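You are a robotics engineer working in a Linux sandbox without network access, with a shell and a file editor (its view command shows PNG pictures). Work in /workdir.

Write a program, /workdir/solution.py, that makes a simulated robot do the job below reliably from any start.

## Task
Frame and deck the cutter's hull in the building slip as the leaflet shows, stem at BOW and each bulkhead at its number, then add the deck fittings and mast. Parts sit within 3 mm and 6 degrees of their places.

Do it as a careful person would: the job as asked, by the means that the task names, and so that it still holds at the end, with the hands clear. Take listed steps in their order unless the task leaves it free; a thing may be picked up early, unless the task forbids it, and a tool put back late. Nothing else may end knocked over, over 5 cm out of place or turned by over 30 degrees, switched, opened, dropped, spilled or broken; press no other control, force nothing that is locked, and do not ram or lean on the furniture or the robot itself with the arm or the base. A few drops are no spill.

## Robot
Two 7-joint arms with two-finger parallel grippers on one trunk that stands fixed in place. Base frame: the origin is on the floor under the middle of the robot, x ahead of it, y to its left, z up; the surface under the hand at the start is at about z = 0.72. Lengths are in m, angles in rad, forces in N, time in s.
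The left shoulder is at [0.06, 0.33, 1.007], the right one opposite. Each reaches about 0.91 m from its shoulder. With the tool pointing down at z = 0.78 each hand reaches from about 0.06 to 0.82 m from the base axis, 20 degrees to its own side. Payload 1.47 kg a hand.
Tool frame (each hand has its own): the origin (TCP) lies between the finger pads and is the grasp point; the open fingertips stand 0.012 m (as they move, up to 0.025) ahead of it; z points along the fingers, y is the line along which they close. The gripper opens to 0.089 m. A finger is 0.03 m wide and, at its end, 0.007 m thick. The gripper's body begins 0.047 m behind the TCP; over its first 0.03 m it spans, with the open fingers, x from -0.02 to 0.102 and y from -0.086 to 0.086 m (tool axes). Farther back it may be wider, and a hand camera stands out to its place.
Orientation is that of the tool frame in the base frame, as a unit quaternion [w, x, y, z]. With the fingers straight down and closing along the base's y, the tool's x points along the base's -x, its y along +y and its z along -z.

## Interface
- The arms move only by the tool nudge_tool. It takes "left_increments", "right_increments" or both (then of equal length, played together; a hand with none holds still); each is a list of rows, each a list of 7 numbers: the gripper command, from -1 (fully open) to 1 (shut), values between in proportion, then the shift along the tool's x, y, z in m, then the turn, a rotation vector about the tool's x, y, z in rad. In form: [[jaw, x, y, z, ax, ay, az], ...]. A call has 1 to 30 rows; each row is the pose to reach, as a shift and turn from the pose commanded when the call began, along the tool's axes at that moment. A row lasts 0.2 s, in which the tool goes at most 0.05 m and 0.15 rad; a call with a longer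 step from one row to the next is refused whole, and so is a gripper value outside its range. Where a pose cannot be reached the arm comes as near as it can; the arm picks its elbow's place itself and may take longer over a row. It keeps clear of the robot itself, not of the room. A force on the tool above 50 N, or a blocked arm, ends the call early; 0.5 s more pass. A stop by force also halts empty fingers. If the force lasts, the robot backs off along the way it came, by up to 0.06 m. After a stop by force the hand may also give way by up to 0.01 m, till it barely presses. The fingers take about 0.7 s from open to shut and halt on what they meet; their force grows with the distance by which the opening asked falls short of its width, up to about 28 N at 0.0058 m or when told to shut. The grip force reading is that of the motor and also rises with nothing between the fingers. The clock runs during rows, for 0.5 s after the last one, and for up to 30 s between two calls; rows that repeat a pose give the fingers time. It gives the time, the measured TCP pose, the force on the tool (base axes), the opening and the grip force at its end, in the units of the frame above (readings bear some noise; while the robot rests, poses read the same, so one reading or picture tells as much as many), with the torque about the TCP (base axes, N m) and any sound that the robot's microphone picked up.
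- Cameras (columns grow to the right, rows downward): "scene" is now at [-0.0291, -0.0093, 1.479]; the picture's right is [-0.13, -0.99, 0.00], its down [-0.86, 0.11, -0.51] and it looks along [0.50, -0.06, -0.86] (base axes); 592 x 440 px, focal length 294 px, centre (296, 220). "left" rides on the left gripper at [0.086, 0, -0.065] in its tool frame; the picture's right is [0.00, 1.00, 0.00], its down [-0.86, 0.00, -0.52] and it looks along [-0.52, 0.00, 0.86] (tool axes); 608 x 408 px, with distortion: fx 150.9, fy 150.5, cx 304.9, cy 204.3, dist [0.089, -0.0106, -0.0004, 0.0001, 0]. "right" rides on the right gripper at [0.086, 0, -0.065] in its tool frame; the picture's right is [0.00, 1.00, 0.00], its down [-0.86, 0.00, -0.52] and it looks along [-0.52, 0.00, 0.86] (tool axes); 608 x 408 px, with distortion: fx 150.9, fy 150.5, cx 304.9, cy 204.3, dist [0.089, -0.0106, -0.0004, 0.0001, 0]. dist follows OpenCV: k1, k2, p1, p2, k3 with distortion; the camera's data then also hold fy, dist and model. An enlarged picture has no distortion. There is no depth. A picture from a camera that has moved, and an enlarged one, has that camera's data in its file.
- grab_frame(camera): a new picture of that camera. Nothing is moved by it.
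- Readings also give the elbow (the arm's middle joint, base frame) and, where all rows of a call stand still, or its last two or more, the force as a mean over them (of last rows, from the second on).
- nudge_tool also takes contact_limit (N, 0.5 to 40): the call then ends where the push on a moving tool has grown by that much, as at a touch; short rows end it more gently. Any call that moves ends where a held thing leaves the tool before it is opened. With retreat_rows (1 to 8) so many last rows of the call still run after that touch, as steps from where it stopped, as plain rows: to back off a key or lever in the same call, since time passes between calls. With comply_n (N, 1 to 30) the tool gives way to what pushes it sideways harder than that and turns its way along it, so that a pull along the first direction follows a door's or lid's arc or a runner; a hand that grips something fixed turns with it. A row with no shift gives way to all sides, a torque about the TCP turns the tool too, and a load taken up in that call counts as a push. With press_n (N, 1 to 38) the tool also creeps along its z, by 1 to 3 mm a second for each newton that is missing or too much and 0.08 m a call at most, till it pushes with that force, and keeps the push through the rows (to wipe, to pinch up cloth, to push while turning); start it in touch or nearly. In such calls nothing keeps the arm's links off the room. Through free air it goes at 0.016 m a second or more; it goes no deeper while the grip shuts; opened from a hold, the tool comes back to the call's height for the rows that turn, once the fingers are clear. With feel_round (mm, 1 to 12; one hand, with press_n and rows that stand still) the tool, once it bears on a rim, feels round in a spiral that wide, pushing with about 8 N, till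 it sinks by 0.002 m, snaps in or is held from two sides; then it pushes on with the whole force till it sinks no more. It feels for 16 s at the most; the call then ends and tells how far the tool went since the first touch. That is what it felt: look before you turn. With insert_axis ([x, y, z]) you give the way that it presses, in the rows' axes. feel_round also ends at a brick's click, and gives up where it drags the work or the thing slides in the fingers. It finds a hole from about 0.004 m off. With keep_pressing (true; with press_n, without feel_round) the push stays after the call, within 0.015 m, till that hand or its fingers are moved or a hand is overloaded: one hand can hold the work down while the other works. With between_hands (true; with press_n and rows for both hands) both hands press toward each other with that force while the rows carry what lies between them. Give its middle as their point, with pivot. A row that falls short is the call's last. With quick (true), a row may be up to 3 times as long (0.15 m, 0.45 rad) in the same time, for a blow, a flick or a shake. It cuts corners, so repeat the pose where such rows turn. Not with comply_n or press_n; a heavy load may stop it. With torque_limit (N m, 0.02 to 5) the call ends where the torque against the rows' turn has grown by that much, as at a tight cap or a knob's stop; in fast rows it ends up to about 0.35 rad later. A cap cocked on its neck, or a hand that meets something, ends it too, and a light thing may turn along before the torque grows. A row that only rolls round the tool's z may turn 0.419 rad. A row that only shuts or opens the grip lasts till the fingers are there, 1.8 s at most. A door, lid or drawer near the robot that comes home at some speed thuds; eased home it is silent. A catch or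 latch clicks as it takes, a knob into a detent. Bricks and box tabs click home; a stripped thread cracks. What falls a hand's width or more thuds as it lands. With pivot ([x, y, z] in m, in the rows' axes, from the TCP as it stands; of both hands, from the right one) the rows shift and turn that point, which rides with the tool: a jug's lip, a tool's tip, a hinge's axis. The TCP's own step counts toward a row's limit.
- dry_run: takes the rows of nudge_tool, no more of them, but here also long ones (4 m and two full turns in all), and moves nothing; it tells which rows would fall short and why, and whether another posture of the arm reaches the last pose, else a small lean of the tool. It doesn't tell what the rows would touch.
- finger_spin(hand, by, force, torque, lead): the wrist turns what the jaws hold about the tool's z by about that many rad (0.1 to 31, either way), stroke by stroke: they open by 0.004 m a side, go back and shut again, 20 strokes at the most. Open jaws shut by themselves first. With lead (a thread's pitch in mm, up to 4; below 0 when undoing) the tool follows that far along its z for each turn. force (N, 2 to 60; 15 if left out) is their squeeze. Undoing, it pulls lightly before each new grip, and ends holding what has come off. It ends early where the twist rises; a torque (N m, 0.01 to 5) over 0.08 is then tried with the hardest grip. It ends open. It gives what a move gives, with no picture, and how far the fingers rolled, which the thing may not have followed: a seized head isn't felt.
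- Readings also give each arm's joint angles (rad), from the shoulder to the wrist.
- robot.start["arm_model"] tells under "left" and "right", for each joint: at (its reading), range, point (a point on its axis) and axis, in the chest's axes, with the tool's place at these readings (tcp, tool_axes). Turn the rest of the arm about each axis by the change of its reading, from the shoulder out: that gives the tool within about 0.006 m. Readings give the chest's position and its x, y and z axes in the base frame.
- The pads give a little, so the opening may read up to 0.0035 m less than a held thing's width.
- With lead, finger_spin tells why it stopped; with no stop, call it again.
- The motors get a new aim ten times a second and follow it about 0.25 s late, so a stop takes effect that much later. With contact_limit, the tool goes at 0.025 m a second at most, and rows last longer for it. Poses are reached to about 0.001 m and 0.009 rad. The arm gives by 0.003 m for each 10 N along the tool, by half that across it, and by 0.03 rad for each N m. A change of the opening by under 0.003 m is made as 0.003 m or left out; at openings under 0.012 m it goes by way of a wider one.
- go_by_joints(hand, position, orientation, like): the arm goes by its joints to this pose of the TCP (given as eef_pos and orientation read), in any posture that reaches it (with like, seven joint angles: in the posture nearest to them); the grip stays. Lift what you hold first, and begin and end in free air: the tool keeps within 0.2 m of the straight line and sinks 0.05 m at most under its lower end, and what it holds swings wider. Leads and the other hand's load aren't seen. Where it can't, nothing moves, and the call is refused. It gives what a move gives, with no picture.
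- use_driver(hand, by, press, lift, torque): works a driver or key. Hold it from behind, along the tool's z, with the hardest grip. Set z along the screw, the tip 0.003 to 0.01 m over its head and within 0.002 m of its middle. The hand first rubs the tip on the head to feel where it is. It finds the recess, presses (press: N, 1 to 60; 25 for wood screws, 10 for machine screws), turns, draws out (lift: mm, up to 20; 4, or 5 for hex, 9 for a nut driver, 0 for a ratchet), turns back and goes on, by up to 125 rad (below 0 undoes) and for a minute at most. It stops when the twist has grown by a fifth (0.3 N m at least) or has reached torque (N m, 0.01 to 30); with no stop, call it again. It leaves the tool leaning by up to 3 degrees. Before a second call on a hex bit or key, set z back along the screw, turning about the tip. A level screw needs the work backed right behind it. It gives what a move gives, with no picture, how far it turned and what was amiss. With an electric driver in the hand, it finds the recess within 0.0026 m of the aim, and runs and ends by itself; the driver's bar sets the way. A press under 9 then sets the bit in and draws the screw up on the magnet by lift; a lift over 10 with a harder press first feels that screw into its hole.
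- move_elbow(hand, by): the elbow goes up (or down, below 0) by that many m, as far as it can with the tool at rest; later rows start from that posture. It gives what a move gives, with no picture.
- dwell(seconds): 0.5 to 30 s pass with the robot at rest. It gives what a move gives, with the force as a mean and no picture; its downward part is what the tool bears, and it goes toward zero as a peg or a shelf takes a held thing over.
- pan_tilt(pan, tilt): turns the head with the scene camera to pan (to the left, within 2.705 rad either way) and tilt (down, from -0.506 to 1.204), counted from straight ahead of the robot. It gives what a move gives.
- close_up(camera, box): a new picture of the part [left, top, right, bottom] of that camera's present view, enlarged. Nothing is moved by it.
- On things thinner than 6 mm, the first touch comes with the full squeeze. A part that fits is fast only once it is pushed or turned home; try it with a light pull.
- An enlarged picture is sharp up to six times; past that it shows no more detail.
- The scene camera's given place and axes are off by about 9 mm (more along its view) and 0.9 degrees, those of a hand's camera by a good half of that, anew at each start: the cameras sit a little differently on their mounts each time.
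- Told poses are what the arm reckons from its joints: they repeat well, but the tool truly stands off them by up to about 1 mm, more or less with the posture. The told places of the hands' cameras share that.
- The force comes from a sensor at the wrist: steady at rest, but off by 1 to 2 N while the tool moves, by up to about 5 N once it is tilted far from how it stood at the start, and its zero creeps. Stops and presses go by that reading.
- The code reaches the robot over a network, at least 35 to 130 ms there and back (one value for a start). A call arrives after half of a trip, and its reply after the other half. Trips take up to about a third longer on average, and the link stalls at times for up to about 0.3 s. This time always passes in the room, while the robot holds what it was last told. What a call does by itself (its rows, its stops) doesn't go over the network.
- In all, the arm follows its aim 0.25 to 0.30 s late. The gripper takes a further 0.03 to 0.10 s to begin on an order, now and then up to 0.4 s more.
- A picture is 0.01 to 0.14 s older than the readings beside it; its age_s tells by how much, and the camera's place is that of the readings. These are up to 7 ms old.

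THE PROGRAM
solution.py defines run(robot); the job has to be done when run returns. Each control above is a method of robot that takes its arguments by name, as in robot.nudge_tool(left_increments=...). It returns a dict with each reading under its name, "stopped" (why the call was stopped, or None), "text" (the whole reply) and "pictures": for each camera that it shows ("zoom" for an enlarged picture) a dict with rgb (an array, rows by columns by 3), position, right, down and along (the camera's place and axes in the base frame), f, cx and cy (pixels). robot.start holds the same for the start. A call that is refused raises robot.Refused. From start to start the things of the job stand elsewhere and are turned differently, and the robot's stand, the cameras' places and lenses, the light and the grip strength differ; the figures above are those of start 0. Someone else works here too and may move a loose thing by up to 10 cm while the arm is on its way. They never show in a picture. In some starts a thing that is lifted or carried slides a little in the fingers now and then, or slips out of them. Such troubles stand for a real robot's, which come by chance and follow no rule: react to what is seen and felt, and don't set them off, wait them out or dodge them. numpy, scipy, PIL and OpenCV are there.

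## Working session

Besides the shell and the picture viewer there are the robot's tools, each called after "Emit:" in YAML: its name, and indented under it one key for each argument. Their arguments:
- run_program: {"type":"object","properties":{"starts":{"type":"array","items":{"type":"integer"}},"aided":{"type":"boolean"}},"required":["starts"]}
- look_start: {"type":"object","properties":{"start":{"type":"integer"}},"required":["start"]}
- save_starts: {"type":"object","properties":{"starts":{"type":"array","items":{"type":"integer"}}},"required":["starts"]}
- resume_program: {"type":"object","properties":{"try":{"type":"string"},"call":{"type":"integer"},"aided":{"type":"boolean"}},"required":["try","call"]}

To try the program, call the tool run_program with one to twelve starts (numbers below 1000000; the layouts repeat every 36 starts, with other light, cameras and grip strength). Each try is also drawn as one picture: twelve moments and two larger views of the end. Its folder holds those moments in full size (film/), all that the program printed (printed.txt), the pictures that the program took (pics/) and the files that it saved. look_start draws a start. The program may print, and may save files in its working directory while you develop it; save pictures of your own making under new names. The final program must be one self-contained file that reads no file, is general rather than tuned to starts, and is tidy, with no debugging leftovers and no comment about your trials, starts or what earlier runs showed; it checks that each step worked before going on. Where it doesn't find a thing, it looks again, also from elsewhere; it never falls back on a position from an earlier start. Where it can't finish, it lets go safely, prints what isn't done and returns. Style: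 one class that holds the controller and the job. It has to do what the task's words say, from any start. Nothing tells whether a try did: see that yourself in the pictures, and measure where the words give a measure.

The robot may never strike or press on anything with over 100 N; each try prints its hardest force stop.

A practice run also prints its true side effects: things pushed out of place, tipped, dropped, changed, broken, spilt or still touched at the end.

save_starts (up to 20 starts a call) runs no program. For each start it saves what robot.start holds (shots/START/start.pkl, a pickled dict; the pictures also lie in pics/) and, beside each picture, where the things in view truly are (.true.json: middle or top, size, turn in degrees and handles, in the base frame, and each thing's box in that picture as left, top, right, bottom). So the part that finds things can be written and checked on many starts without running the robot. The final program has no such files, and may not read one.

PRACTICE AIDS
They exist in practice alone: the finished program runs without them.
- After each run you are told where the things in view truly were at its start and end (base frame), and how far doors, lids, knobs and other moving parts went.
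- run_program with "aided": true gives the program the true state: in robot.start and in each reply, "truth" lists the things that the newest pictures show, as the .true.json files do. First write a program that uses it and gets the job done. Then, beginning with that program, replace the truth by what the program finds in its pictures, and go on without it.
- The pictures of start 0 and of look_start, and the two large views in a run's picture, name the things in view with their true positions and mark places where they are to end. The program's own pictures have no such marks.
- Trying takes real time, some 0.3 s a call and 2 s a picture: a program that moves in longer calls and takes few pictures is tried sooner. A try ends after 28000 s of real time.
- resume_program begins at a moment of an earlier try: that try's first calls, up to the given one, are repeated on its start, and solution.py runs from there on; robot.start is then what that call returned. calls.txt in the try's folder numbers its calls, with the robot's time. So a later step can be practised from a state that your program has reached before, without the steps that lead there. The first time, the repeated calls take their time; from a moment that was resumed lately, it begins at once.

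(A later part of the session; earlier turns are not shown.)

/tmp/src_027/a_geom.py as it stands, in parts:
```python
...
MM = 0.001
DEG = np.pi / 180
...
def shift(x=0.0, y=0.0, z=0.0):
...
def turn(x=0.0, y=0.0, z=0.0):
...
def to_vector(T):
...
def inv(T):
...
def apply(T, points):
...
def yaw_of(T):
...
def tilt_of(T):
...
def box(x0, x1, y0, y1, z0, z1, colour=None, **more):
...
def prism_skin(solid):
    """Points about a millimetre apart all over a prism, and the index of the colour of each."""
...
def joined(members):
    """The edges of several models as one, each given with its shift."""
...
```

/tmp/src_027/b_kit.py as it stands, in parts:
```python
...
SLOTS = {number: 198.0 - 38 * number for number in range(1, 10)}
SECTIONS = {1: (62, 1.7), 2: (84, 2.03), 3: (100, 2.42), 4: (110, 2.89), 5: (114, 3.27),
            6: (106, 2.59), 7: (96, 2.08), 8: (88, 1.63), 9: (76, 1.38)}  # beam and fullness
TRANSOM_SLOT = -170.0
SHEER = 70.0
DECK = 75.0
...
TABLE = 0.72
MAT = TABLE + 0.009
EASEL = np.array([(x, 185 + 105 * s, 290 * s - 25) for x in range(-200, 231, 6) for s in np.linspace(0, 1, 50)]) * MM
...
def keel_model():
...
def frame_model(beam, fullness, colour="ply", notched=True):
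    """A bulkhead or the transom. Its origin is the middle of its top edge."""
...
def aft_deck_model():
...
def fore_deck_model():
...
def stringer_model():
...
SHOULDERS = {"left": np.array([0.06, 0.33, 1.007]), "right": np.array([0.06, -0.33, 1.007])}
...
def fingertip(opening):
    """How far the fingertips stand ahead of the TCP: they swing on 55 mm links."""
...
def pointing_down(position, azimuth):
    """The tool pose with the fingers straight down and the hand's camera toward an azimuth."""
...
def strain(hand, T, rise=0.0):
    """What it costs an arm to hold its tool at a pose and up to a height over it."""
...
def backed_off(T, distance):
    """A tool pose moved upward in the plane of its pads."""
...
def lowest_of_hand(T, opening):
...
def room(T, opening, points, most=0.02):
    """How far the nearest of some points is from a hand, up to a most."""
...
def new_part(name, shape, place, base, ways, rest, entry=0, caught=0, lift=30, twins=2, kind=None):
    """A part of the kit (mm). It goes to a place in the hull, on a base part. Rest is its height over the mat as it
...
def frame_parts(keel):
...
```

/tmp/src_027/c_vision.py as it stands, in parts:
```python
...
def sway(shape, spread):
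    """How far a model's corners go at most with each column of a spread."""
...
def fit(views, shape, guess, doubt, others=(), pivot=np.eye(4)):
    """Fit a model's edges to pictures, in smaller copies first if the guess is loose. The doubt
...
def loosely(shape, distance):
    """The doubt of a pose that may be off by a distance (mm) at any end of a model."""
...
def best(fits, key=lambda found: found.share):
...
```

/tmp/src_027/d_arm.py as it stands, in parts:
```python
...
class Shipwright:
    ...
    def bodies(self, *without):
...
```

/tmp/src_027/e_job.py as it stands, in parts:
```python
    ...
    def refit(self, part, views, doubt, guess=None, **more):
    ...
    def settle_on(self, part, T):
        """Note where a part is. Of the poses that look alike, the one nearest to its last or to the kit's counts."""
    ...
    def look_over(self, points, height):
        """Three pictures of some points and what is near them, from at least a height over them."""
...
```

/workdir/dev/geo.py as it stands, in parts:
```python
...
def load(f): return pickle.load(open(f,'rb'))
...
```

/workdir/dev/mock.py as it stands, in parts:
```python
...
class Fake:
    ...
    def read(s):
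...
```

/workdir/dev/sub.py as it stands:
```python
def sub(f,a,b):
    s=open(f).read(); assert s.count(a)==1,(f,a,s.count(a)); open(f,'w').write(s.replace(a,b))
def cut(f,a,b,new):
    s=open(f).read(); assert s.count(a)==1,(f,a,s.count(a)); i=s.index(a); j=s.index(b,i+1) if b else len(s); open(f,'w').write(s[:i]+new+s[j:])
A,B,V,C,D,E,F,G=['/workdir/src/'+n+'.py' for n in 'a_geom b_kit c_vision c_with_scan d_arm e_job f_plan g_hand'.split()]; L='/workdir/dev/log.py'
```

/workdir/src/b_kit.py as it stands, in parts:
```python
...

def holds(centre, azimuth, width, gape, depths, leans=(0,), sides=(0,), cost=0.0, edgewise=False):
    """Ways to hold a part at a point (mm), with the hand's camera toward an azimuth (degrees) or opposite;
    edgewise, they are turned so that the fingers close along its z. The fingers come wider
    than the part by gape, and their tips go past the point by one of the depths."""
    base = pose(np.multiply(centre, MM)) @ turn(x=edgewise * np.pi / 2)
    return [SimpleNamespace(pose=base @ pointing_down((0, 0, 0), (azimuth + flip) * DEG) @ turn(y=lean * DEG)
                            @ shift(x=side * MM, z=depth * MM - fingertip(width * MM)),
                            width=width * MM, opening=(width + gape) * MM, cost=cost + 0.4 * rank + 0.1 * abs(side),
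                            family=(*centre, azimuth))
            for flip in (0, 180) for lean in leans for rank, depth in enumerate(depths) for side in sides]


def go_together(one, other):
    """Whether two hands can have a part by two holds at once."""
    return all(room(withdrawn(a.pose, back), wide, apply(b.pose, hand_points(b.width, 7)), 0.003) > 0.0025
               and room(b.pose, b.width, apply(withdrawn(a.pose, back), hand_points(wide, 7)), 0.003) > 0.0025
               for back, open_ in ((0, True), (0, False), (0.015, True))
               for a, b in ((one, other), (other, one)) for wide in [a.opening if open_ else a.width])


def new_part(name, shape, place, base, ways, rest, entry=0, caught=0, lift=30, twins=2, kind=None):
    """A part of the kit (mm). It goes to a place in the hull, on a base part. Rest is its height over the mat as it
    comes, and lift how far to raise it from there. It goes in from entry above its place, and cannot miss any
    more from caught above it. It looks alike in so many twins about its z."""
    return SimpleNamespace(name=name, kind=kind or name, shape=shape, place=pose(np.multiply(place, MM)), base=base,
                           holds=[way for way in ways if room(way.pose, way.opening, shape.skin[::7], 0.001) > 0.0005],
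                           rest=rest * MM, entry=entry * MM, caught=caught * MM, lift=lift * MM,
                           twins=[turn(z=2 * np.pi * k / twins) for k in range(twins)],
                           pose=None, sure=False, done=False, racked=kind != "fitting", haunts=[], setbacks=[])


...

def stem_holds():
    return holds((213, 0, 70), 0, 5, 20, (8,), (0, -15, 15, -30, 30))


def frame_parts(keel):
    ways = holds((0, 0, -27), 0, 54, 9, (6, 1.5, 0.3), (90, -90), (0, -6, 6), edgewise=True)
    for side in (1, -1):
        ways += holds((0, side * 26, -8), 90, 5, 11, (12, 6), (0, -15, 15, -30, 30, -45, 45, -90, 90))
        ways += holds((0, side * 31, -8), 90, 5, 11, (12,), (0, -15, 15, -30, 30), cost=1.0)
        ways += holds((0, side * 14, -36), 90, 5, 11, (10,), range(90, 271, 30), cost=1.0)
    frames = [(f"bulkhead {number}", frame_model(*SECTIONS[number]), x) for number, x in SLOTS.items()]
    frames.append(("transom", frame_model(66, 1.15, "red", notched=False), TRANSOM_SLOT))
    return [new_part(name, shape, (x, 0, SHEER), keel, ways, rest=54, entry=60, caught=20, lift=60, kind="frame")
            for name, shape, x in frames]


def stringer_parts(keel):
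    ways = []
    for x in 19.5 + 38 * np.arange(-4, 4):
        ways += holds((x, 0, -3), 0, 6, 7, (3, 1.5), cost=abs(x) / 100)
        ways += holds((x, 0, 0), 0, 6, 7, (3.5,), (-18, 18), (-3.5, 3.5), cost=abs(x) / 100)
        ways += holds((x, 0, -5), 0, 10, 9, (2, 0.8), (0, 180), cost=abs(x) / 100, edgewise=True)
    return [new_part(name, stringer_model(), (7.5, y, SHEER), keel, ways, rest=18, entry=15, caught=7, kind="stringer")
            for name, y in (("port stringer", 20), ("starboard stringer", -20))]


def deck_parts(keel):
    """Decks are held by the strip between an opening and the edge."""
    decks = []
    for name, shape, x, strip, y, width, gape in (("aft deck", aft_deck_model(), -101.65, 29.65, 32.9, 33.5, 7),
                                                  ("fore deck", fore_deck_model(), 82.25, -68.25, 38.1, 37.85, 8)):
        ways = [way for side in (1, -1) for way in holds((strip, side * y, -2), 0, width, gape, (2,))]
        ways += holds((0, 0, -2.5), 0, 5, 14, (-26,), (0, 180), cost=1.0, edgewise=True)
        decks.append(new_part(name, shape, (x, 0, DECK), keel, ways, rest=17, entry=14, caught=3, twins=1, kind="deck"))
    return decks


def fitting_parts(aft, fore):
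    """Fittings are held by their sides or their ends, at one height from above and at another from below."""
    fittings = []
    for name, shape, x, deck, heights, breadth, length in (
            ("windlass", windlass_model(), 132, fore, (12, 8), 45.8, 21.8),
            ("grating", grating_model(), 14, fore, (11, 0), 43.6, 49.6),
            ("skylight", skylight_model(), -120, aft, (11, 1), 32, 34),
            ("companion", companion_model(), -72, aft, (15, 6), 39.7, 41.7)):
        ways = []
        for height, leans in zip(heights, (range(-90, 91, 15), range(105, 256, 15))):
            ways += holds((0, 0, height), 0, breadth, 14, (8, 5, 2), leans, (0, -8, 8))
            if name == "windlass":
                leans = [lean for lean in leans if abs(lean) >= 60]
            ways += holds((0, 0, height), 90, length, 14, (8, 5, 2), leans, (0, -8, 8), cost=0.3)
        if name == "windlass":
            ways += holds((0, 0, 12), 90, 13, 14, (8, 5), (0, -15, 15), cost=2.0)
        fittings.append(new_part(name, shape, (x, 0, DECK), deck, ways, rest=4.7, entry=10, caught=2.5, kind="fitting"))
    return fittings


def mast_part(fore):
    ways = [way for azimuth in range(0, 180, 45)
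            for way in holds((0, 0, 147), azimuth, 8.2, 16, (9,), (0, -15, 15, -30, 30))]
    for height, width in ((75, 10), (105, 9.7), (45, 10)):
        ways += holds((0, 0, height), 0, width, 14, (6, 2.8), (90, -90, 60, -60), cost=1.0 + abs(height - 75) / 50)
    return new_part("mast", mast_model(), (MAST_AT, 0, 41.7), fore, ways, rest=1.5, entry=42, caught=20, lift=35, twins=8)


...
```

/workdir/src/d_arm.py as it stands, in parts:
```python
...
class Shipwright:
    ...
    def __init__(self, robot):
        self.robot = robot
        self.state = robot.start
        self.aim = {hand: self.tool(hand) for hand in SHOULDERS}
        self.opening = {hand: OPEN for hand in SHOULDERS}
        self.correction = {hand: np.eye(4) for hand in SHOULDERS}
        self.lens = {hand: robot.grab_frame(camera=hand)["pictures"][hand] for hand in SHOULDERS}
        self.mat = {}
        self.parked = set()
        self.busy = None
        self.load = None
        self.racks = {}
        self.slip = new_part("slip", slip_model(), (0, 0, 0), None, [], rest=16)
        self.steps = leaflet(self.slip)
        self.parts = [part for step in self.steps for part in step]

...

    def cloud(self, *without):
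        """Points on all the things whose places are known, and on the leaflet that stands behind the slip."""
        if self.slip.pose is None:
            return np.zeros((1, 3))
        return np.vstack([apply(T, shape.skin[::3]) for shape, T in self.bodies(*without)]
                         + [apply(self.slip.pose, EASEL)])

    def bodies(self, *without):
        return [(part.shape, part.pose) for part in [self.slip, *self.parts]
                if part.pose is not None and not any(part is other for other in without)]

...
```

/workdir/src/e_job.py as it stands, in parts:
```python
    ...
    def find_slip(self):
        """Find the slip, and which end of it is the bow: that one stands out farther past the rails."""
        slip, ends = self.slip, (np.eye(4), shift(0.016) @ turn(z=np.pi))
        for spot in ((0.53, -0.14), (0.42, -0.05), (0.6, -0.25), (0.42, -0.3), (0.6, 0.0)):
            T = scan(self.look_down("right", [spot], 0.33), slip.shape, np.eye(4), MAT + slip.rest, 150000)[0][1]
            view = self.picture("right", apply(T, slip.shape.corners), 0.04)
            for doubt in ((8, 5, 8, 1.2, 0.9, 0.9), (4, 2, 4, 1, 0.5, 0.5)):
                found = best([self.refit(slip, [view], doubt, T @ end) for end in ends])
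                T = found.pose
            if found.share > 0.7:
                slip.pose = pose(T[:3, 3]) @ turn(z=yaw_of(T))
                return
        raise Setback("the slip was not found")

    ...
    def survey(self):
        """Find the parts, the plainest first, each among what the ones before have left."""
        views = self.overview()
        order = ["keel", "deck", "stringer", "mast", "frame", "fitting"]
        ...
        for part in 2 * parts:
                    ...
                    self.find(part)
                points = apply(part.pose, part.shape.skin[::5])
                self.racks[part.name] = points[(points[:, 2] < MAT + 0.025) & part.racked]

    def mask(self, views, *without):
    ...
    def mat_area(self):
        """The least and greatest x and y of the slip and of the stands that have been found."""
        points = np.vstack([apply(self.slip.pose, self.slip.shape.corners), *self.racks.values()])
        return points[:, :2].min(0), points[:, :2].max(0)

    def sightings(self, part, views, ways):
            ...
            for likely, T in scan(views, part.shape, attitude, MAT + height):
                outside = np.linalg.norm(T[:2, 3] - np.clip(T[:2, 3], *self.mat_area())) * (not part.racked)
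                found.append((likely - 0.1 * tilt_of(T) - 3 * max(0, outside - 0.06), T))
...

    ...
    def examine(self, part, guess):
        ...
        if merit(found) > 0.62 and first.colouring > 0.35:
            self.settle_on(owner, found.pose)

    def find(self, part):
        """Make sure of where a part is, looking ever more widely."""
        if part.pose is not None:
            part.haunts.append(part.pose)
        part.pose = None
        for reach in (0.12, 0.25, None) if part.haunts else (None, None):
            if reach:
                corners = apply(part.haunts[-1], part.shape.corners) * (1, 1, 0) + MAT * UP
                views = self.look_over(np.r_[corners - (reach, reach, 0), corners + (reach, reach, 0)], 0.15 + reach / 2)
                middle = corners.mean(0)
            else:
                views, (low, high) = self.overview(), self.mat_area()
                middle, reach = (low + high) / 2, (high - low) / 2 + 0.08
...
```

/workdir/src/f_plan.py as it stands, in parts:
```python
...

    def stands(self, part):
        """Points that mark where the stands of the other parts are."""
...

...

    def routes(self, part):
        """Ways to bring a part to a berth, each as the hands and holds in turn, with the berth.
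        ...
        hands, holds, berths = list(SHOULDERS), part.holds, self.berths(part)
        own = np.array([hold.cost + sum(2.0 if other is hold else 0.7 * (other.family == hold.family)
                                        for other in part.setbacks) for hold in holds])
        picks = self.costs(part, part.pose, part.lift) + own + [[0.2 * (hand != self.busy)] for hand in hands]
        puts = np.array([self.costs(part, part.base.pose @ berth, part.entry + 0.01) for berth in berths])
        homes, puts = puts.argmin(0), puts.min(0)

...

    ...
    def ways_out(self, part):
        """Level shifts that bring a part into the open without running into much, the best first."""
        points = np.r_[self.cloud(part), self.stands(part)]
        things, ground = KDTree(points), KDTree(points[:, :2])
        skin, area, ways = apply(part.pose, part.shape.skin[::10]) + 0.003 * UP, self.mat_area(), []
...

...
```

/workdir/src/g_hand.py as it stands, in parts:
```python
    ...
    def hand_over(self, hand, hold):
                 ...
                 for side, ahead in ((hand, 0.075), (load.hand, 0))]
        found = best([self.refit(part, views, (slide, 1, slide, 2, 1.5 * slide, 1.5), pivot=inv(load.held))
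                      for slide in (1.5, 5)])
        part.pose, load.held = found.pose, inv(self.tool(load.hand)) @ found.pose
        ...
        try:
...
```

```bash
cd /workdir; cat > /tmp/ed.py <<'E'
exec(open('/workdir/dev/sub.py').read())
cut(B,'def holds(centre','def go_together','''def holds(centre, azimuth, width, gape, depths, leans=(0,), sides=(0,), cost=0.0, roll=0, firm=True):
    """Ways to hold a part at a point (mm), with the hand's camera toward an azimuth (degrees) or opposite, all
    rolled about the part's x. The fingers come wider than the part by gape, and their tips go past the point
    by one of the depths. Only a firm hold will do to put the part in."""
    base, tip = pose(np.multiply(centre, MM)) @ turn(x=roll * DEG), fingertip(width * MM)
    return [SimpleNamespace(pose=T, tips=apply(T, [(0, half * width * MM, tip) for half in (-0.5, 0.5)]), firm=firm,
                            width=width * MM, opening=(width + gape) * MM, cost=cost + 0.4 * rank + 0.1 * abs(side))
            for flip, lean in product((0, 180), leans)
            for tool in [base @ pointing_down((0, 0, 0), (azimuth + flip) * DEG) @ turn(y=lean * DEG)]
            for (rank, depth), side in product(enumerate(depths), sides)
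            for T in [tool @ shift(x=side * MM, z=depth * MM - tip)]]


def chords(outline, pad):
    """Where pads of a half length grip across an outline without squeezing it out: angle, middle and length."""
    rim = np.vstack([np.linspace(a, b, int(2 * np.linalg.norm(b - a)) + 2) for a, b in zip(outline, np.roll(outline, -1, 0))])
    for angle, offset in product(range(-75, 91, 15), range(-42, 43, 7)):
        axes = turn(z=angle * DEG)[:2, :2]
        across, along = ((rim - rim.mean(0)) @ axes).T
        inner, outer = (np.abs(across - offset) < pad + margin for margin in (-2, 2))
        if inner.any():
            ends, length = (along[inner].min(), along[inner].max()), np.ptp(along[inner])
            one, other = (across[inner & (np.abs(along - end) < 0.3)] for end in ends)
            if 30 < length < 79 and np.ptp(along[outer]) < length + 2.2 and np.abs(one[:, None] - other).min() < 0.3 * length:
                yield angle, rim.mean(0) + axes @ (offset, np.mean(ends)), length


def rim_holds(shape):
    """Ways to pick up a frame that lies flat by its rim: with the whole pads, or leaning and with their corners."""
    ways = []
    for pad, leans in ((13, [0]), (4, [-20, 20, -40, 40])):
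        for (angle, middle, length), lean in product(chords(shape.solids[0].loops[0], pad), leans):
            depths = (np.array([6, 1.5, 0.3]) - 3.5 * np.sin(abs(lean) * DEG)) / np.cos(lean * DEG)
            cost = min(abs(angle) / 30, 1) + np.linalg.norm(middle - (0, -27)) / 12
            ways += holds((0, *middle), 0, length, 8, depths, (lean + 90, lean - 90), [12 * np.sign(lean)], cost, 90 + angle, False)
    return ways


''')
cut(B,'def new_part','def stem_holds','''def new_part(name, shape, place, base, ways, rest, entry=0, caught=0, lift=30, twins=2, kind=None, stand=()):
    """A part of the kit (mm). It goes to a place in the hull, on a base part. Rest is its height over the mat as it
    comes, and lift how far to raise it from there. It goes in from entry above its place, and cannot miss any
    more from caught above it. It looks alike in so many twins about its z. Its stand is made of blocks, each
    given by its middle x, half length, half breadth and height."""
    blocks = [prism_skin(box(x - a, x + a, -b, b, 0, height - 2))[::5, :3] for x, a, b, height in stand]
    return SimpleNamespace(name=name, kind=kind or name, shape=shape, place=pose(np.multiply(place, MM)), base=base,
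                           holds=[way for way in ways if room(way.pose, way.opening, shape.skin[::7], 0.001) > 0.0005],
                           rest=rest * MM, entry=entry * MM, caught=caught * MM, lift=lift * MM,
                           twins=[turn(z=2 * np.pi * k / twins) for k in range(twins)], stand=blocks,
                           pose=None, stood=None, sure=False, done=False, haunts=[], setbacks=[], drags=[], misses=0)


def keel_part(slip):
    ways = [way for x in (10, -35, 110) for way in holds((x, 0, 58), 0, 5, 20, (16,), (0, -15, 15), cost=abs(x) / 50)]
    ways += [way for x in (27, -87, 103, -127, 141)
             for way in holds((x, 0, 35), 0, SHEER, 10, (6, 1.5), (0, 180), cost=abs(x) / 50, roll=90)]
    return new_part("keel", keel_model(), (0, 0, 0), slip, ways, rest=0, entry=20, caught=6, lift=40, twins=1,
                    stand=[(8, 100, 8, 12)])


''')
cut(B,'def frame_parts','def fitting_parts','''def frame_parts(keel):
    ways = []
    for side in (1, -1):
        ways += holds((0, side * 26, -8), 90, 5, 11, (12, 6), (0, -15, 15, -30, 30, -45, 45, -90, 90))
        ways += holds((0, side * 31, -8), 90, 5, 11, (12,), (0, -15, 15, -30, 30), cost=1.0)
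        ways += holds((0, side * 14, -36), 90, 5, 11, (10,), range(90, 271, 30), cost=1.0)
    frames = [(f"bulkhead {number}", frame_model(*SECTIONS[number]), x, 19) for number, x in SLOTS.items()]
    frames.append(("transom", frame_model(66, 1.15, "red", notched=False), TRANSOM_SLOT, 8))
    return [new_part(name, shape, (x, 0, SHEER), keel, ways + rim_holds(shape), rest=54, entry=60, caught=20, lift=60,
                     kind="frame", stand=[(0, spine, 2.5, 28), (0, 8, 14, 14)]) for name, shape, x, spine in frames]


def stringer_parts(keel):
    ways = []
    for x in 19.5 + 38 * np.arange(-4, 4):
        ways += holds((x, 0, -3), 0, 6, 7, (3, 1.5), cost=abs(x) / 100)
        ways += holds((x, 0, 0), 0, 6, 7, (3.5,), (-18, 18), (-3.5, 3.5), cost=abs(x) / 100)
        ways += holds((x, 0, -5), 0, 10, 9, (2, 0.8), (0, 180), cost=abs(x) / 100, roll=90)
    return [new_part(name, stringer_model(), (7.5, y, SHEER), keel, ways, rest=18, entry=15, caught=7, kind="stringer",
                     stand=[(100, 3, 8, 8), (-100, 3, 8, 8)]) for name, y in (("port stringer", 20), ("starboard stringer", -20))]


def deck_parts(keel):
    """Decks are held by the strip between an opening and the edge."""
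    decks = []
    for name, shape, x, strip, y, width, gape, bar in (
            ("aft deck", aft_deck_model(), -101.65, 29.65, 32.9, 33.5, 7, 44),
            ("fore deck", fore_deck_model(), 82.25, -68.25, 38.1, 37.85, 8, 76)):
        ways = [way for side in (1, -1) for way in holds((strip, side * y, -2), 0, width, gape, (2,))]
        ways += holds((0, 0, -2.5), 0, 5, 14, (-26,), (0, 180), cost=1.0, roll=90)
        decks.append(new_part(name, shape, (x, 0, DECK), keel, ways, rest=17, entry=14, caught=3, twins=1, kind="deck",
                              stand=[(bar, 3, 30, 12), (-bar, 3, 30, 12)]))
    return decks


''')
sub(B,'((75, 10), (105, 9.7), (45, 10))','((75, 10), (105, 9.7), (45, 10), (125, 9.2), (20, 10))')
sub(B,'rest=1.5, entry=42, caught=20, lift=35, twins=8)','rest=1.5, entry=42, caught=20, lift=35, twins=8,\n                    stand=[(0, 13, 13, 22)])')
sub(D,'        self.racks = {}\n','')
cut(D,'    def cloud(','    def bodies','''    def cloud(self, *without):
        """Points on all the things whose places are known, on the stands, and on the leaflet behind the slip."""
        if self.slip.pose is None:
            return np.zeros((1, 3))
        things = [apply(T, shape.skin[::3]) for shape, T in self.bodies(*without)]
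        stands = [apply(part.stood, block) for part in self.parts if part.stood is not None for block in part.stand]
        return np.vstack([*things, *stands, apply(self.slip.pose, EASEL)])

''')
sub(E,'''                points = apply(part.pose, part.shape.skin[::5])
                self.racks[part.name] = points[(points[:, 2] < MAT + 0.025) & part.racked]
''','''                if part.stand and tilt_of(part.pose) < 0.2 and abs(part.pose[2, 3] - MAT - part.rest) < 0.006:
                    part.stood = pose((*part.pose[:2, 3], MAT)) @ turn(z=yaw_of(part.pose))
''')
sub(E,'''        """The least and greatest x and y of the slip and of the stands that have been found."""
        points = np.vstack([apply(self.slip.pose, self.slip.shape.corners), *self.racks.values()])
''','''        """The least and greatest x and y of the slip and of the parts that were found on their stands."""
        points = np.vstack([apply(self.slip.pose, self.slip.shape.corners)]
                           + [apply(part.stood, part.shape.corners) for part in self.parts if part.stood is not None])
''')
sub(E,'(not part.racked)','(not part.stand)')
sub(E,'''            self.settle_on(owner, found.pose)

''','''            self.settle_on(owner, found.pose)
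            if part.haunts:
                self.review(owner, views)

    def review(self, part, views):
        """A part that has moved may have knocked others: see which are still in place in some views of it."""
        for other in self.parts:
            if other.sure and not other.done and other is not part:
                found = self.refit(other, views, loosely(other.shape, 1.5))
                if found.count > 40:
                    other.sure = found.share > 0.62
                    other.pose = found.pose if other.sure else other.pose

''')
s=open(E).read().rstrip('\n')+'''

    def follow_board(self):
        """See whether the board that bears the slip has been shifted. All that is on it will have gone along."""
        slip, doubt = self.slip, (7, 7, 0.5, 0.2, 0.2, 1.5)
        members = [slip] + [part for part in self.parts if part.done]
        shape = joined([(member.shape, member.place[:3, 3]) for member in members])
        views = self.look_over(apply(slip.pose, shape.corners), 0.2)
        found = fit(views, shape, slip.pose, doubt)
        if found.share < 0.65:
            found = best([fit(views, shape, shift(x, y) @ slip.pose, doubt)
                          for x, y in product(np.arange(-0.075, 0.08, 0.025), repeat=2)])
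        motion = pose((*found.pose[:2, 3], slip.pose[2, 3])) @ turn(z=yaw_of(found.pose)) @ inv(slip.pose)
        if found.share > 0.65 and sway(shape, to_vector(inv(slip.pose) @ motion @ slip.pose)[:, None]) > 0.002:
            for part in [slip, *self.parts]:
                part.pose, part.stood, *part.haunts = (T if T is None else motion @ T for T in (part.pose, part.stood, *part.haunts))
        slip.sure = True
'''
open(E,'w').write(s)
sub(E,'''                slip.pose = pose(T[:3, 3]) @ turn(z=yaw_of(T))
''','''                slip.pose, slip.sure = pose(T[:3, 3]) @ turn(z=yaw_of(T)), True
''')
cut(F,'    def stands(','    def routes','''    def costs(self, part, T, rise, firm=False):
        """What it costs each hand (rows) to have a part at a pose by each of its holds (columns), or its firm ones."""
        corners, cloud = apply(T, part.shape.corners), self.cloud(part)
        floor = np.clip(corners[:, 2].min(), TABLE, MAT)
        near, far = (cloud[np.all((cloud > corners.min(0) - reach) & (cloud < corners.max(0) + reach), 1)]
                     for reach in (0.02, 0.25))
        costs = np.full((2, len(part.holds)), np.inf)
        for k, hold in enumerate(part.holds):
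            tool = T @ hold.pose
            lowest = lowest_of_hand(tool, hold.opening)
            if hold.firm >= firm and tool[2, 2] < -0.45 and lowest > floor + 0.001 and room(tool, hold.opening, near) > 0:
                free = min(room(P, hold.opening, far, 0.004) for P in (tool, backed_off(tool, 0.03)))
                if free > 0.0003:
                    costs[:, k] = [strain(hand, tool, rise) + 500 * (0.004 - free) + 1.5 * (lowest < MAT + 0.0005)
                                   for hand in SHOULDERS]
        return costs

''')
sub(F,'''        own = np.array([hold.cost + sum(2.0 if other is hold else 0.7 * (other.family == hold.family)
                                        for other in part.setbacks) for hold in holds])
''','''        own, tips = np.array([hold.cost for hold in holds]), np.vstack([hold.tips for hold in holds])
        for failed in part.setbacks:
            own += np.exp(-cdist(tips, failed.tips).min(1) / 0.008).reshape(-1, 2).mean(1) + [hold is failed for hold in holds]
''')
sub(F,'part.entry + 0.01) for berth','part.entry + 0.01, True) for berth')
sub(F,'        points = np.r_[self.cloud(part), self.stands(part)]\n','        points = self.cloud(part)\n')
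sub(G,'(slide, 1, slide, 2, 1.5 * slide, 1.5), pivot=inv(load.held))\n                      for slide in (1.5, 5)])','(slide, 1, slide, twist, 1.5 * slide, twist), pivot=inv(load.held))\n                      for slide, twist in ((1.5, 1.5), (5, 1.5), (3, 5))])')
E
python3 /tmp/ed.py; grep -n "def sway" -A5 src/c_vision.py; cat dev/lint.py
```

```text
72:def sway(shape, spread):
73-    """How far a model's corners go at most with each column of a spread."""
74-    moves = spread[:3].T[:, None] + np.cross(spread[3:].T[:, None], shape.corners)
75-    return np.linalg.norm(moves, axis=2).max(1)
76-
77-
# undefined / unused names in a built file
import sys, ast, dis, builtins, types, re
src=open(sys.argv[1] if len(sys.argv)>1 else '/workdir/solution.py').read()
code=compile(src,'s','exec'); G={}; exec(code,G)
used=set(); attrs=set()
def walk(c):
    for i in dis.get_instructions(c):
        if i.opname in('LOAD_GLOBAL','LOAD_NAME'):
            used.add(i.argval)
            if i.argval not in G and not hasattr(builtins,i.argval) and i.opname=='LOAD_GLOBAL': print('undefined',i.argval,'in',c.co_name)
        if i.opname in('LOAD_ATTR','LOAD_METHOD'): attrs.add(i.argval)
    for k in c.co_consts:
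        if isinstance(k,types.CodeType): walk(k)
walk(code)
print('unused globals',[n for n in G if n not in used and not n.startswith('__') and n!='run'])
S=G['Shipwright']; print('unused methods',[n for n in vars(S) if n not in attrs and not n.startswith('__')])
own=set(re.findall(r'self\.(\w+)(?:\[[^=]*\])? *=[^=]',src))|set(vars(S))
print('unknown self attrs',sorted(set(re.findall(r'self\.(\w+)',src))-own))
print('long lines',[k+1 for k,l in enumerate(src.split('\n')) if len(l)>120])
# unused locals/args
for f in ast.walk(ast.parse(src)):
    if isinstance(f,ast.FunctionDef):
        st={n.id for n in ast.walk(f) if isinstance(n,ast.Name) and isinstance(n.ctx,ast.Store)}|{a.arg for a in f.args.args}
        ld={n.id for n in ast.walk(f) if isinstance(n,ast.Name) and isinstance(n.ctx,ast.Load)}
        if st-ld-{'_','self'}: print('unused local',f.name,st-ld-{'_','self'})
```

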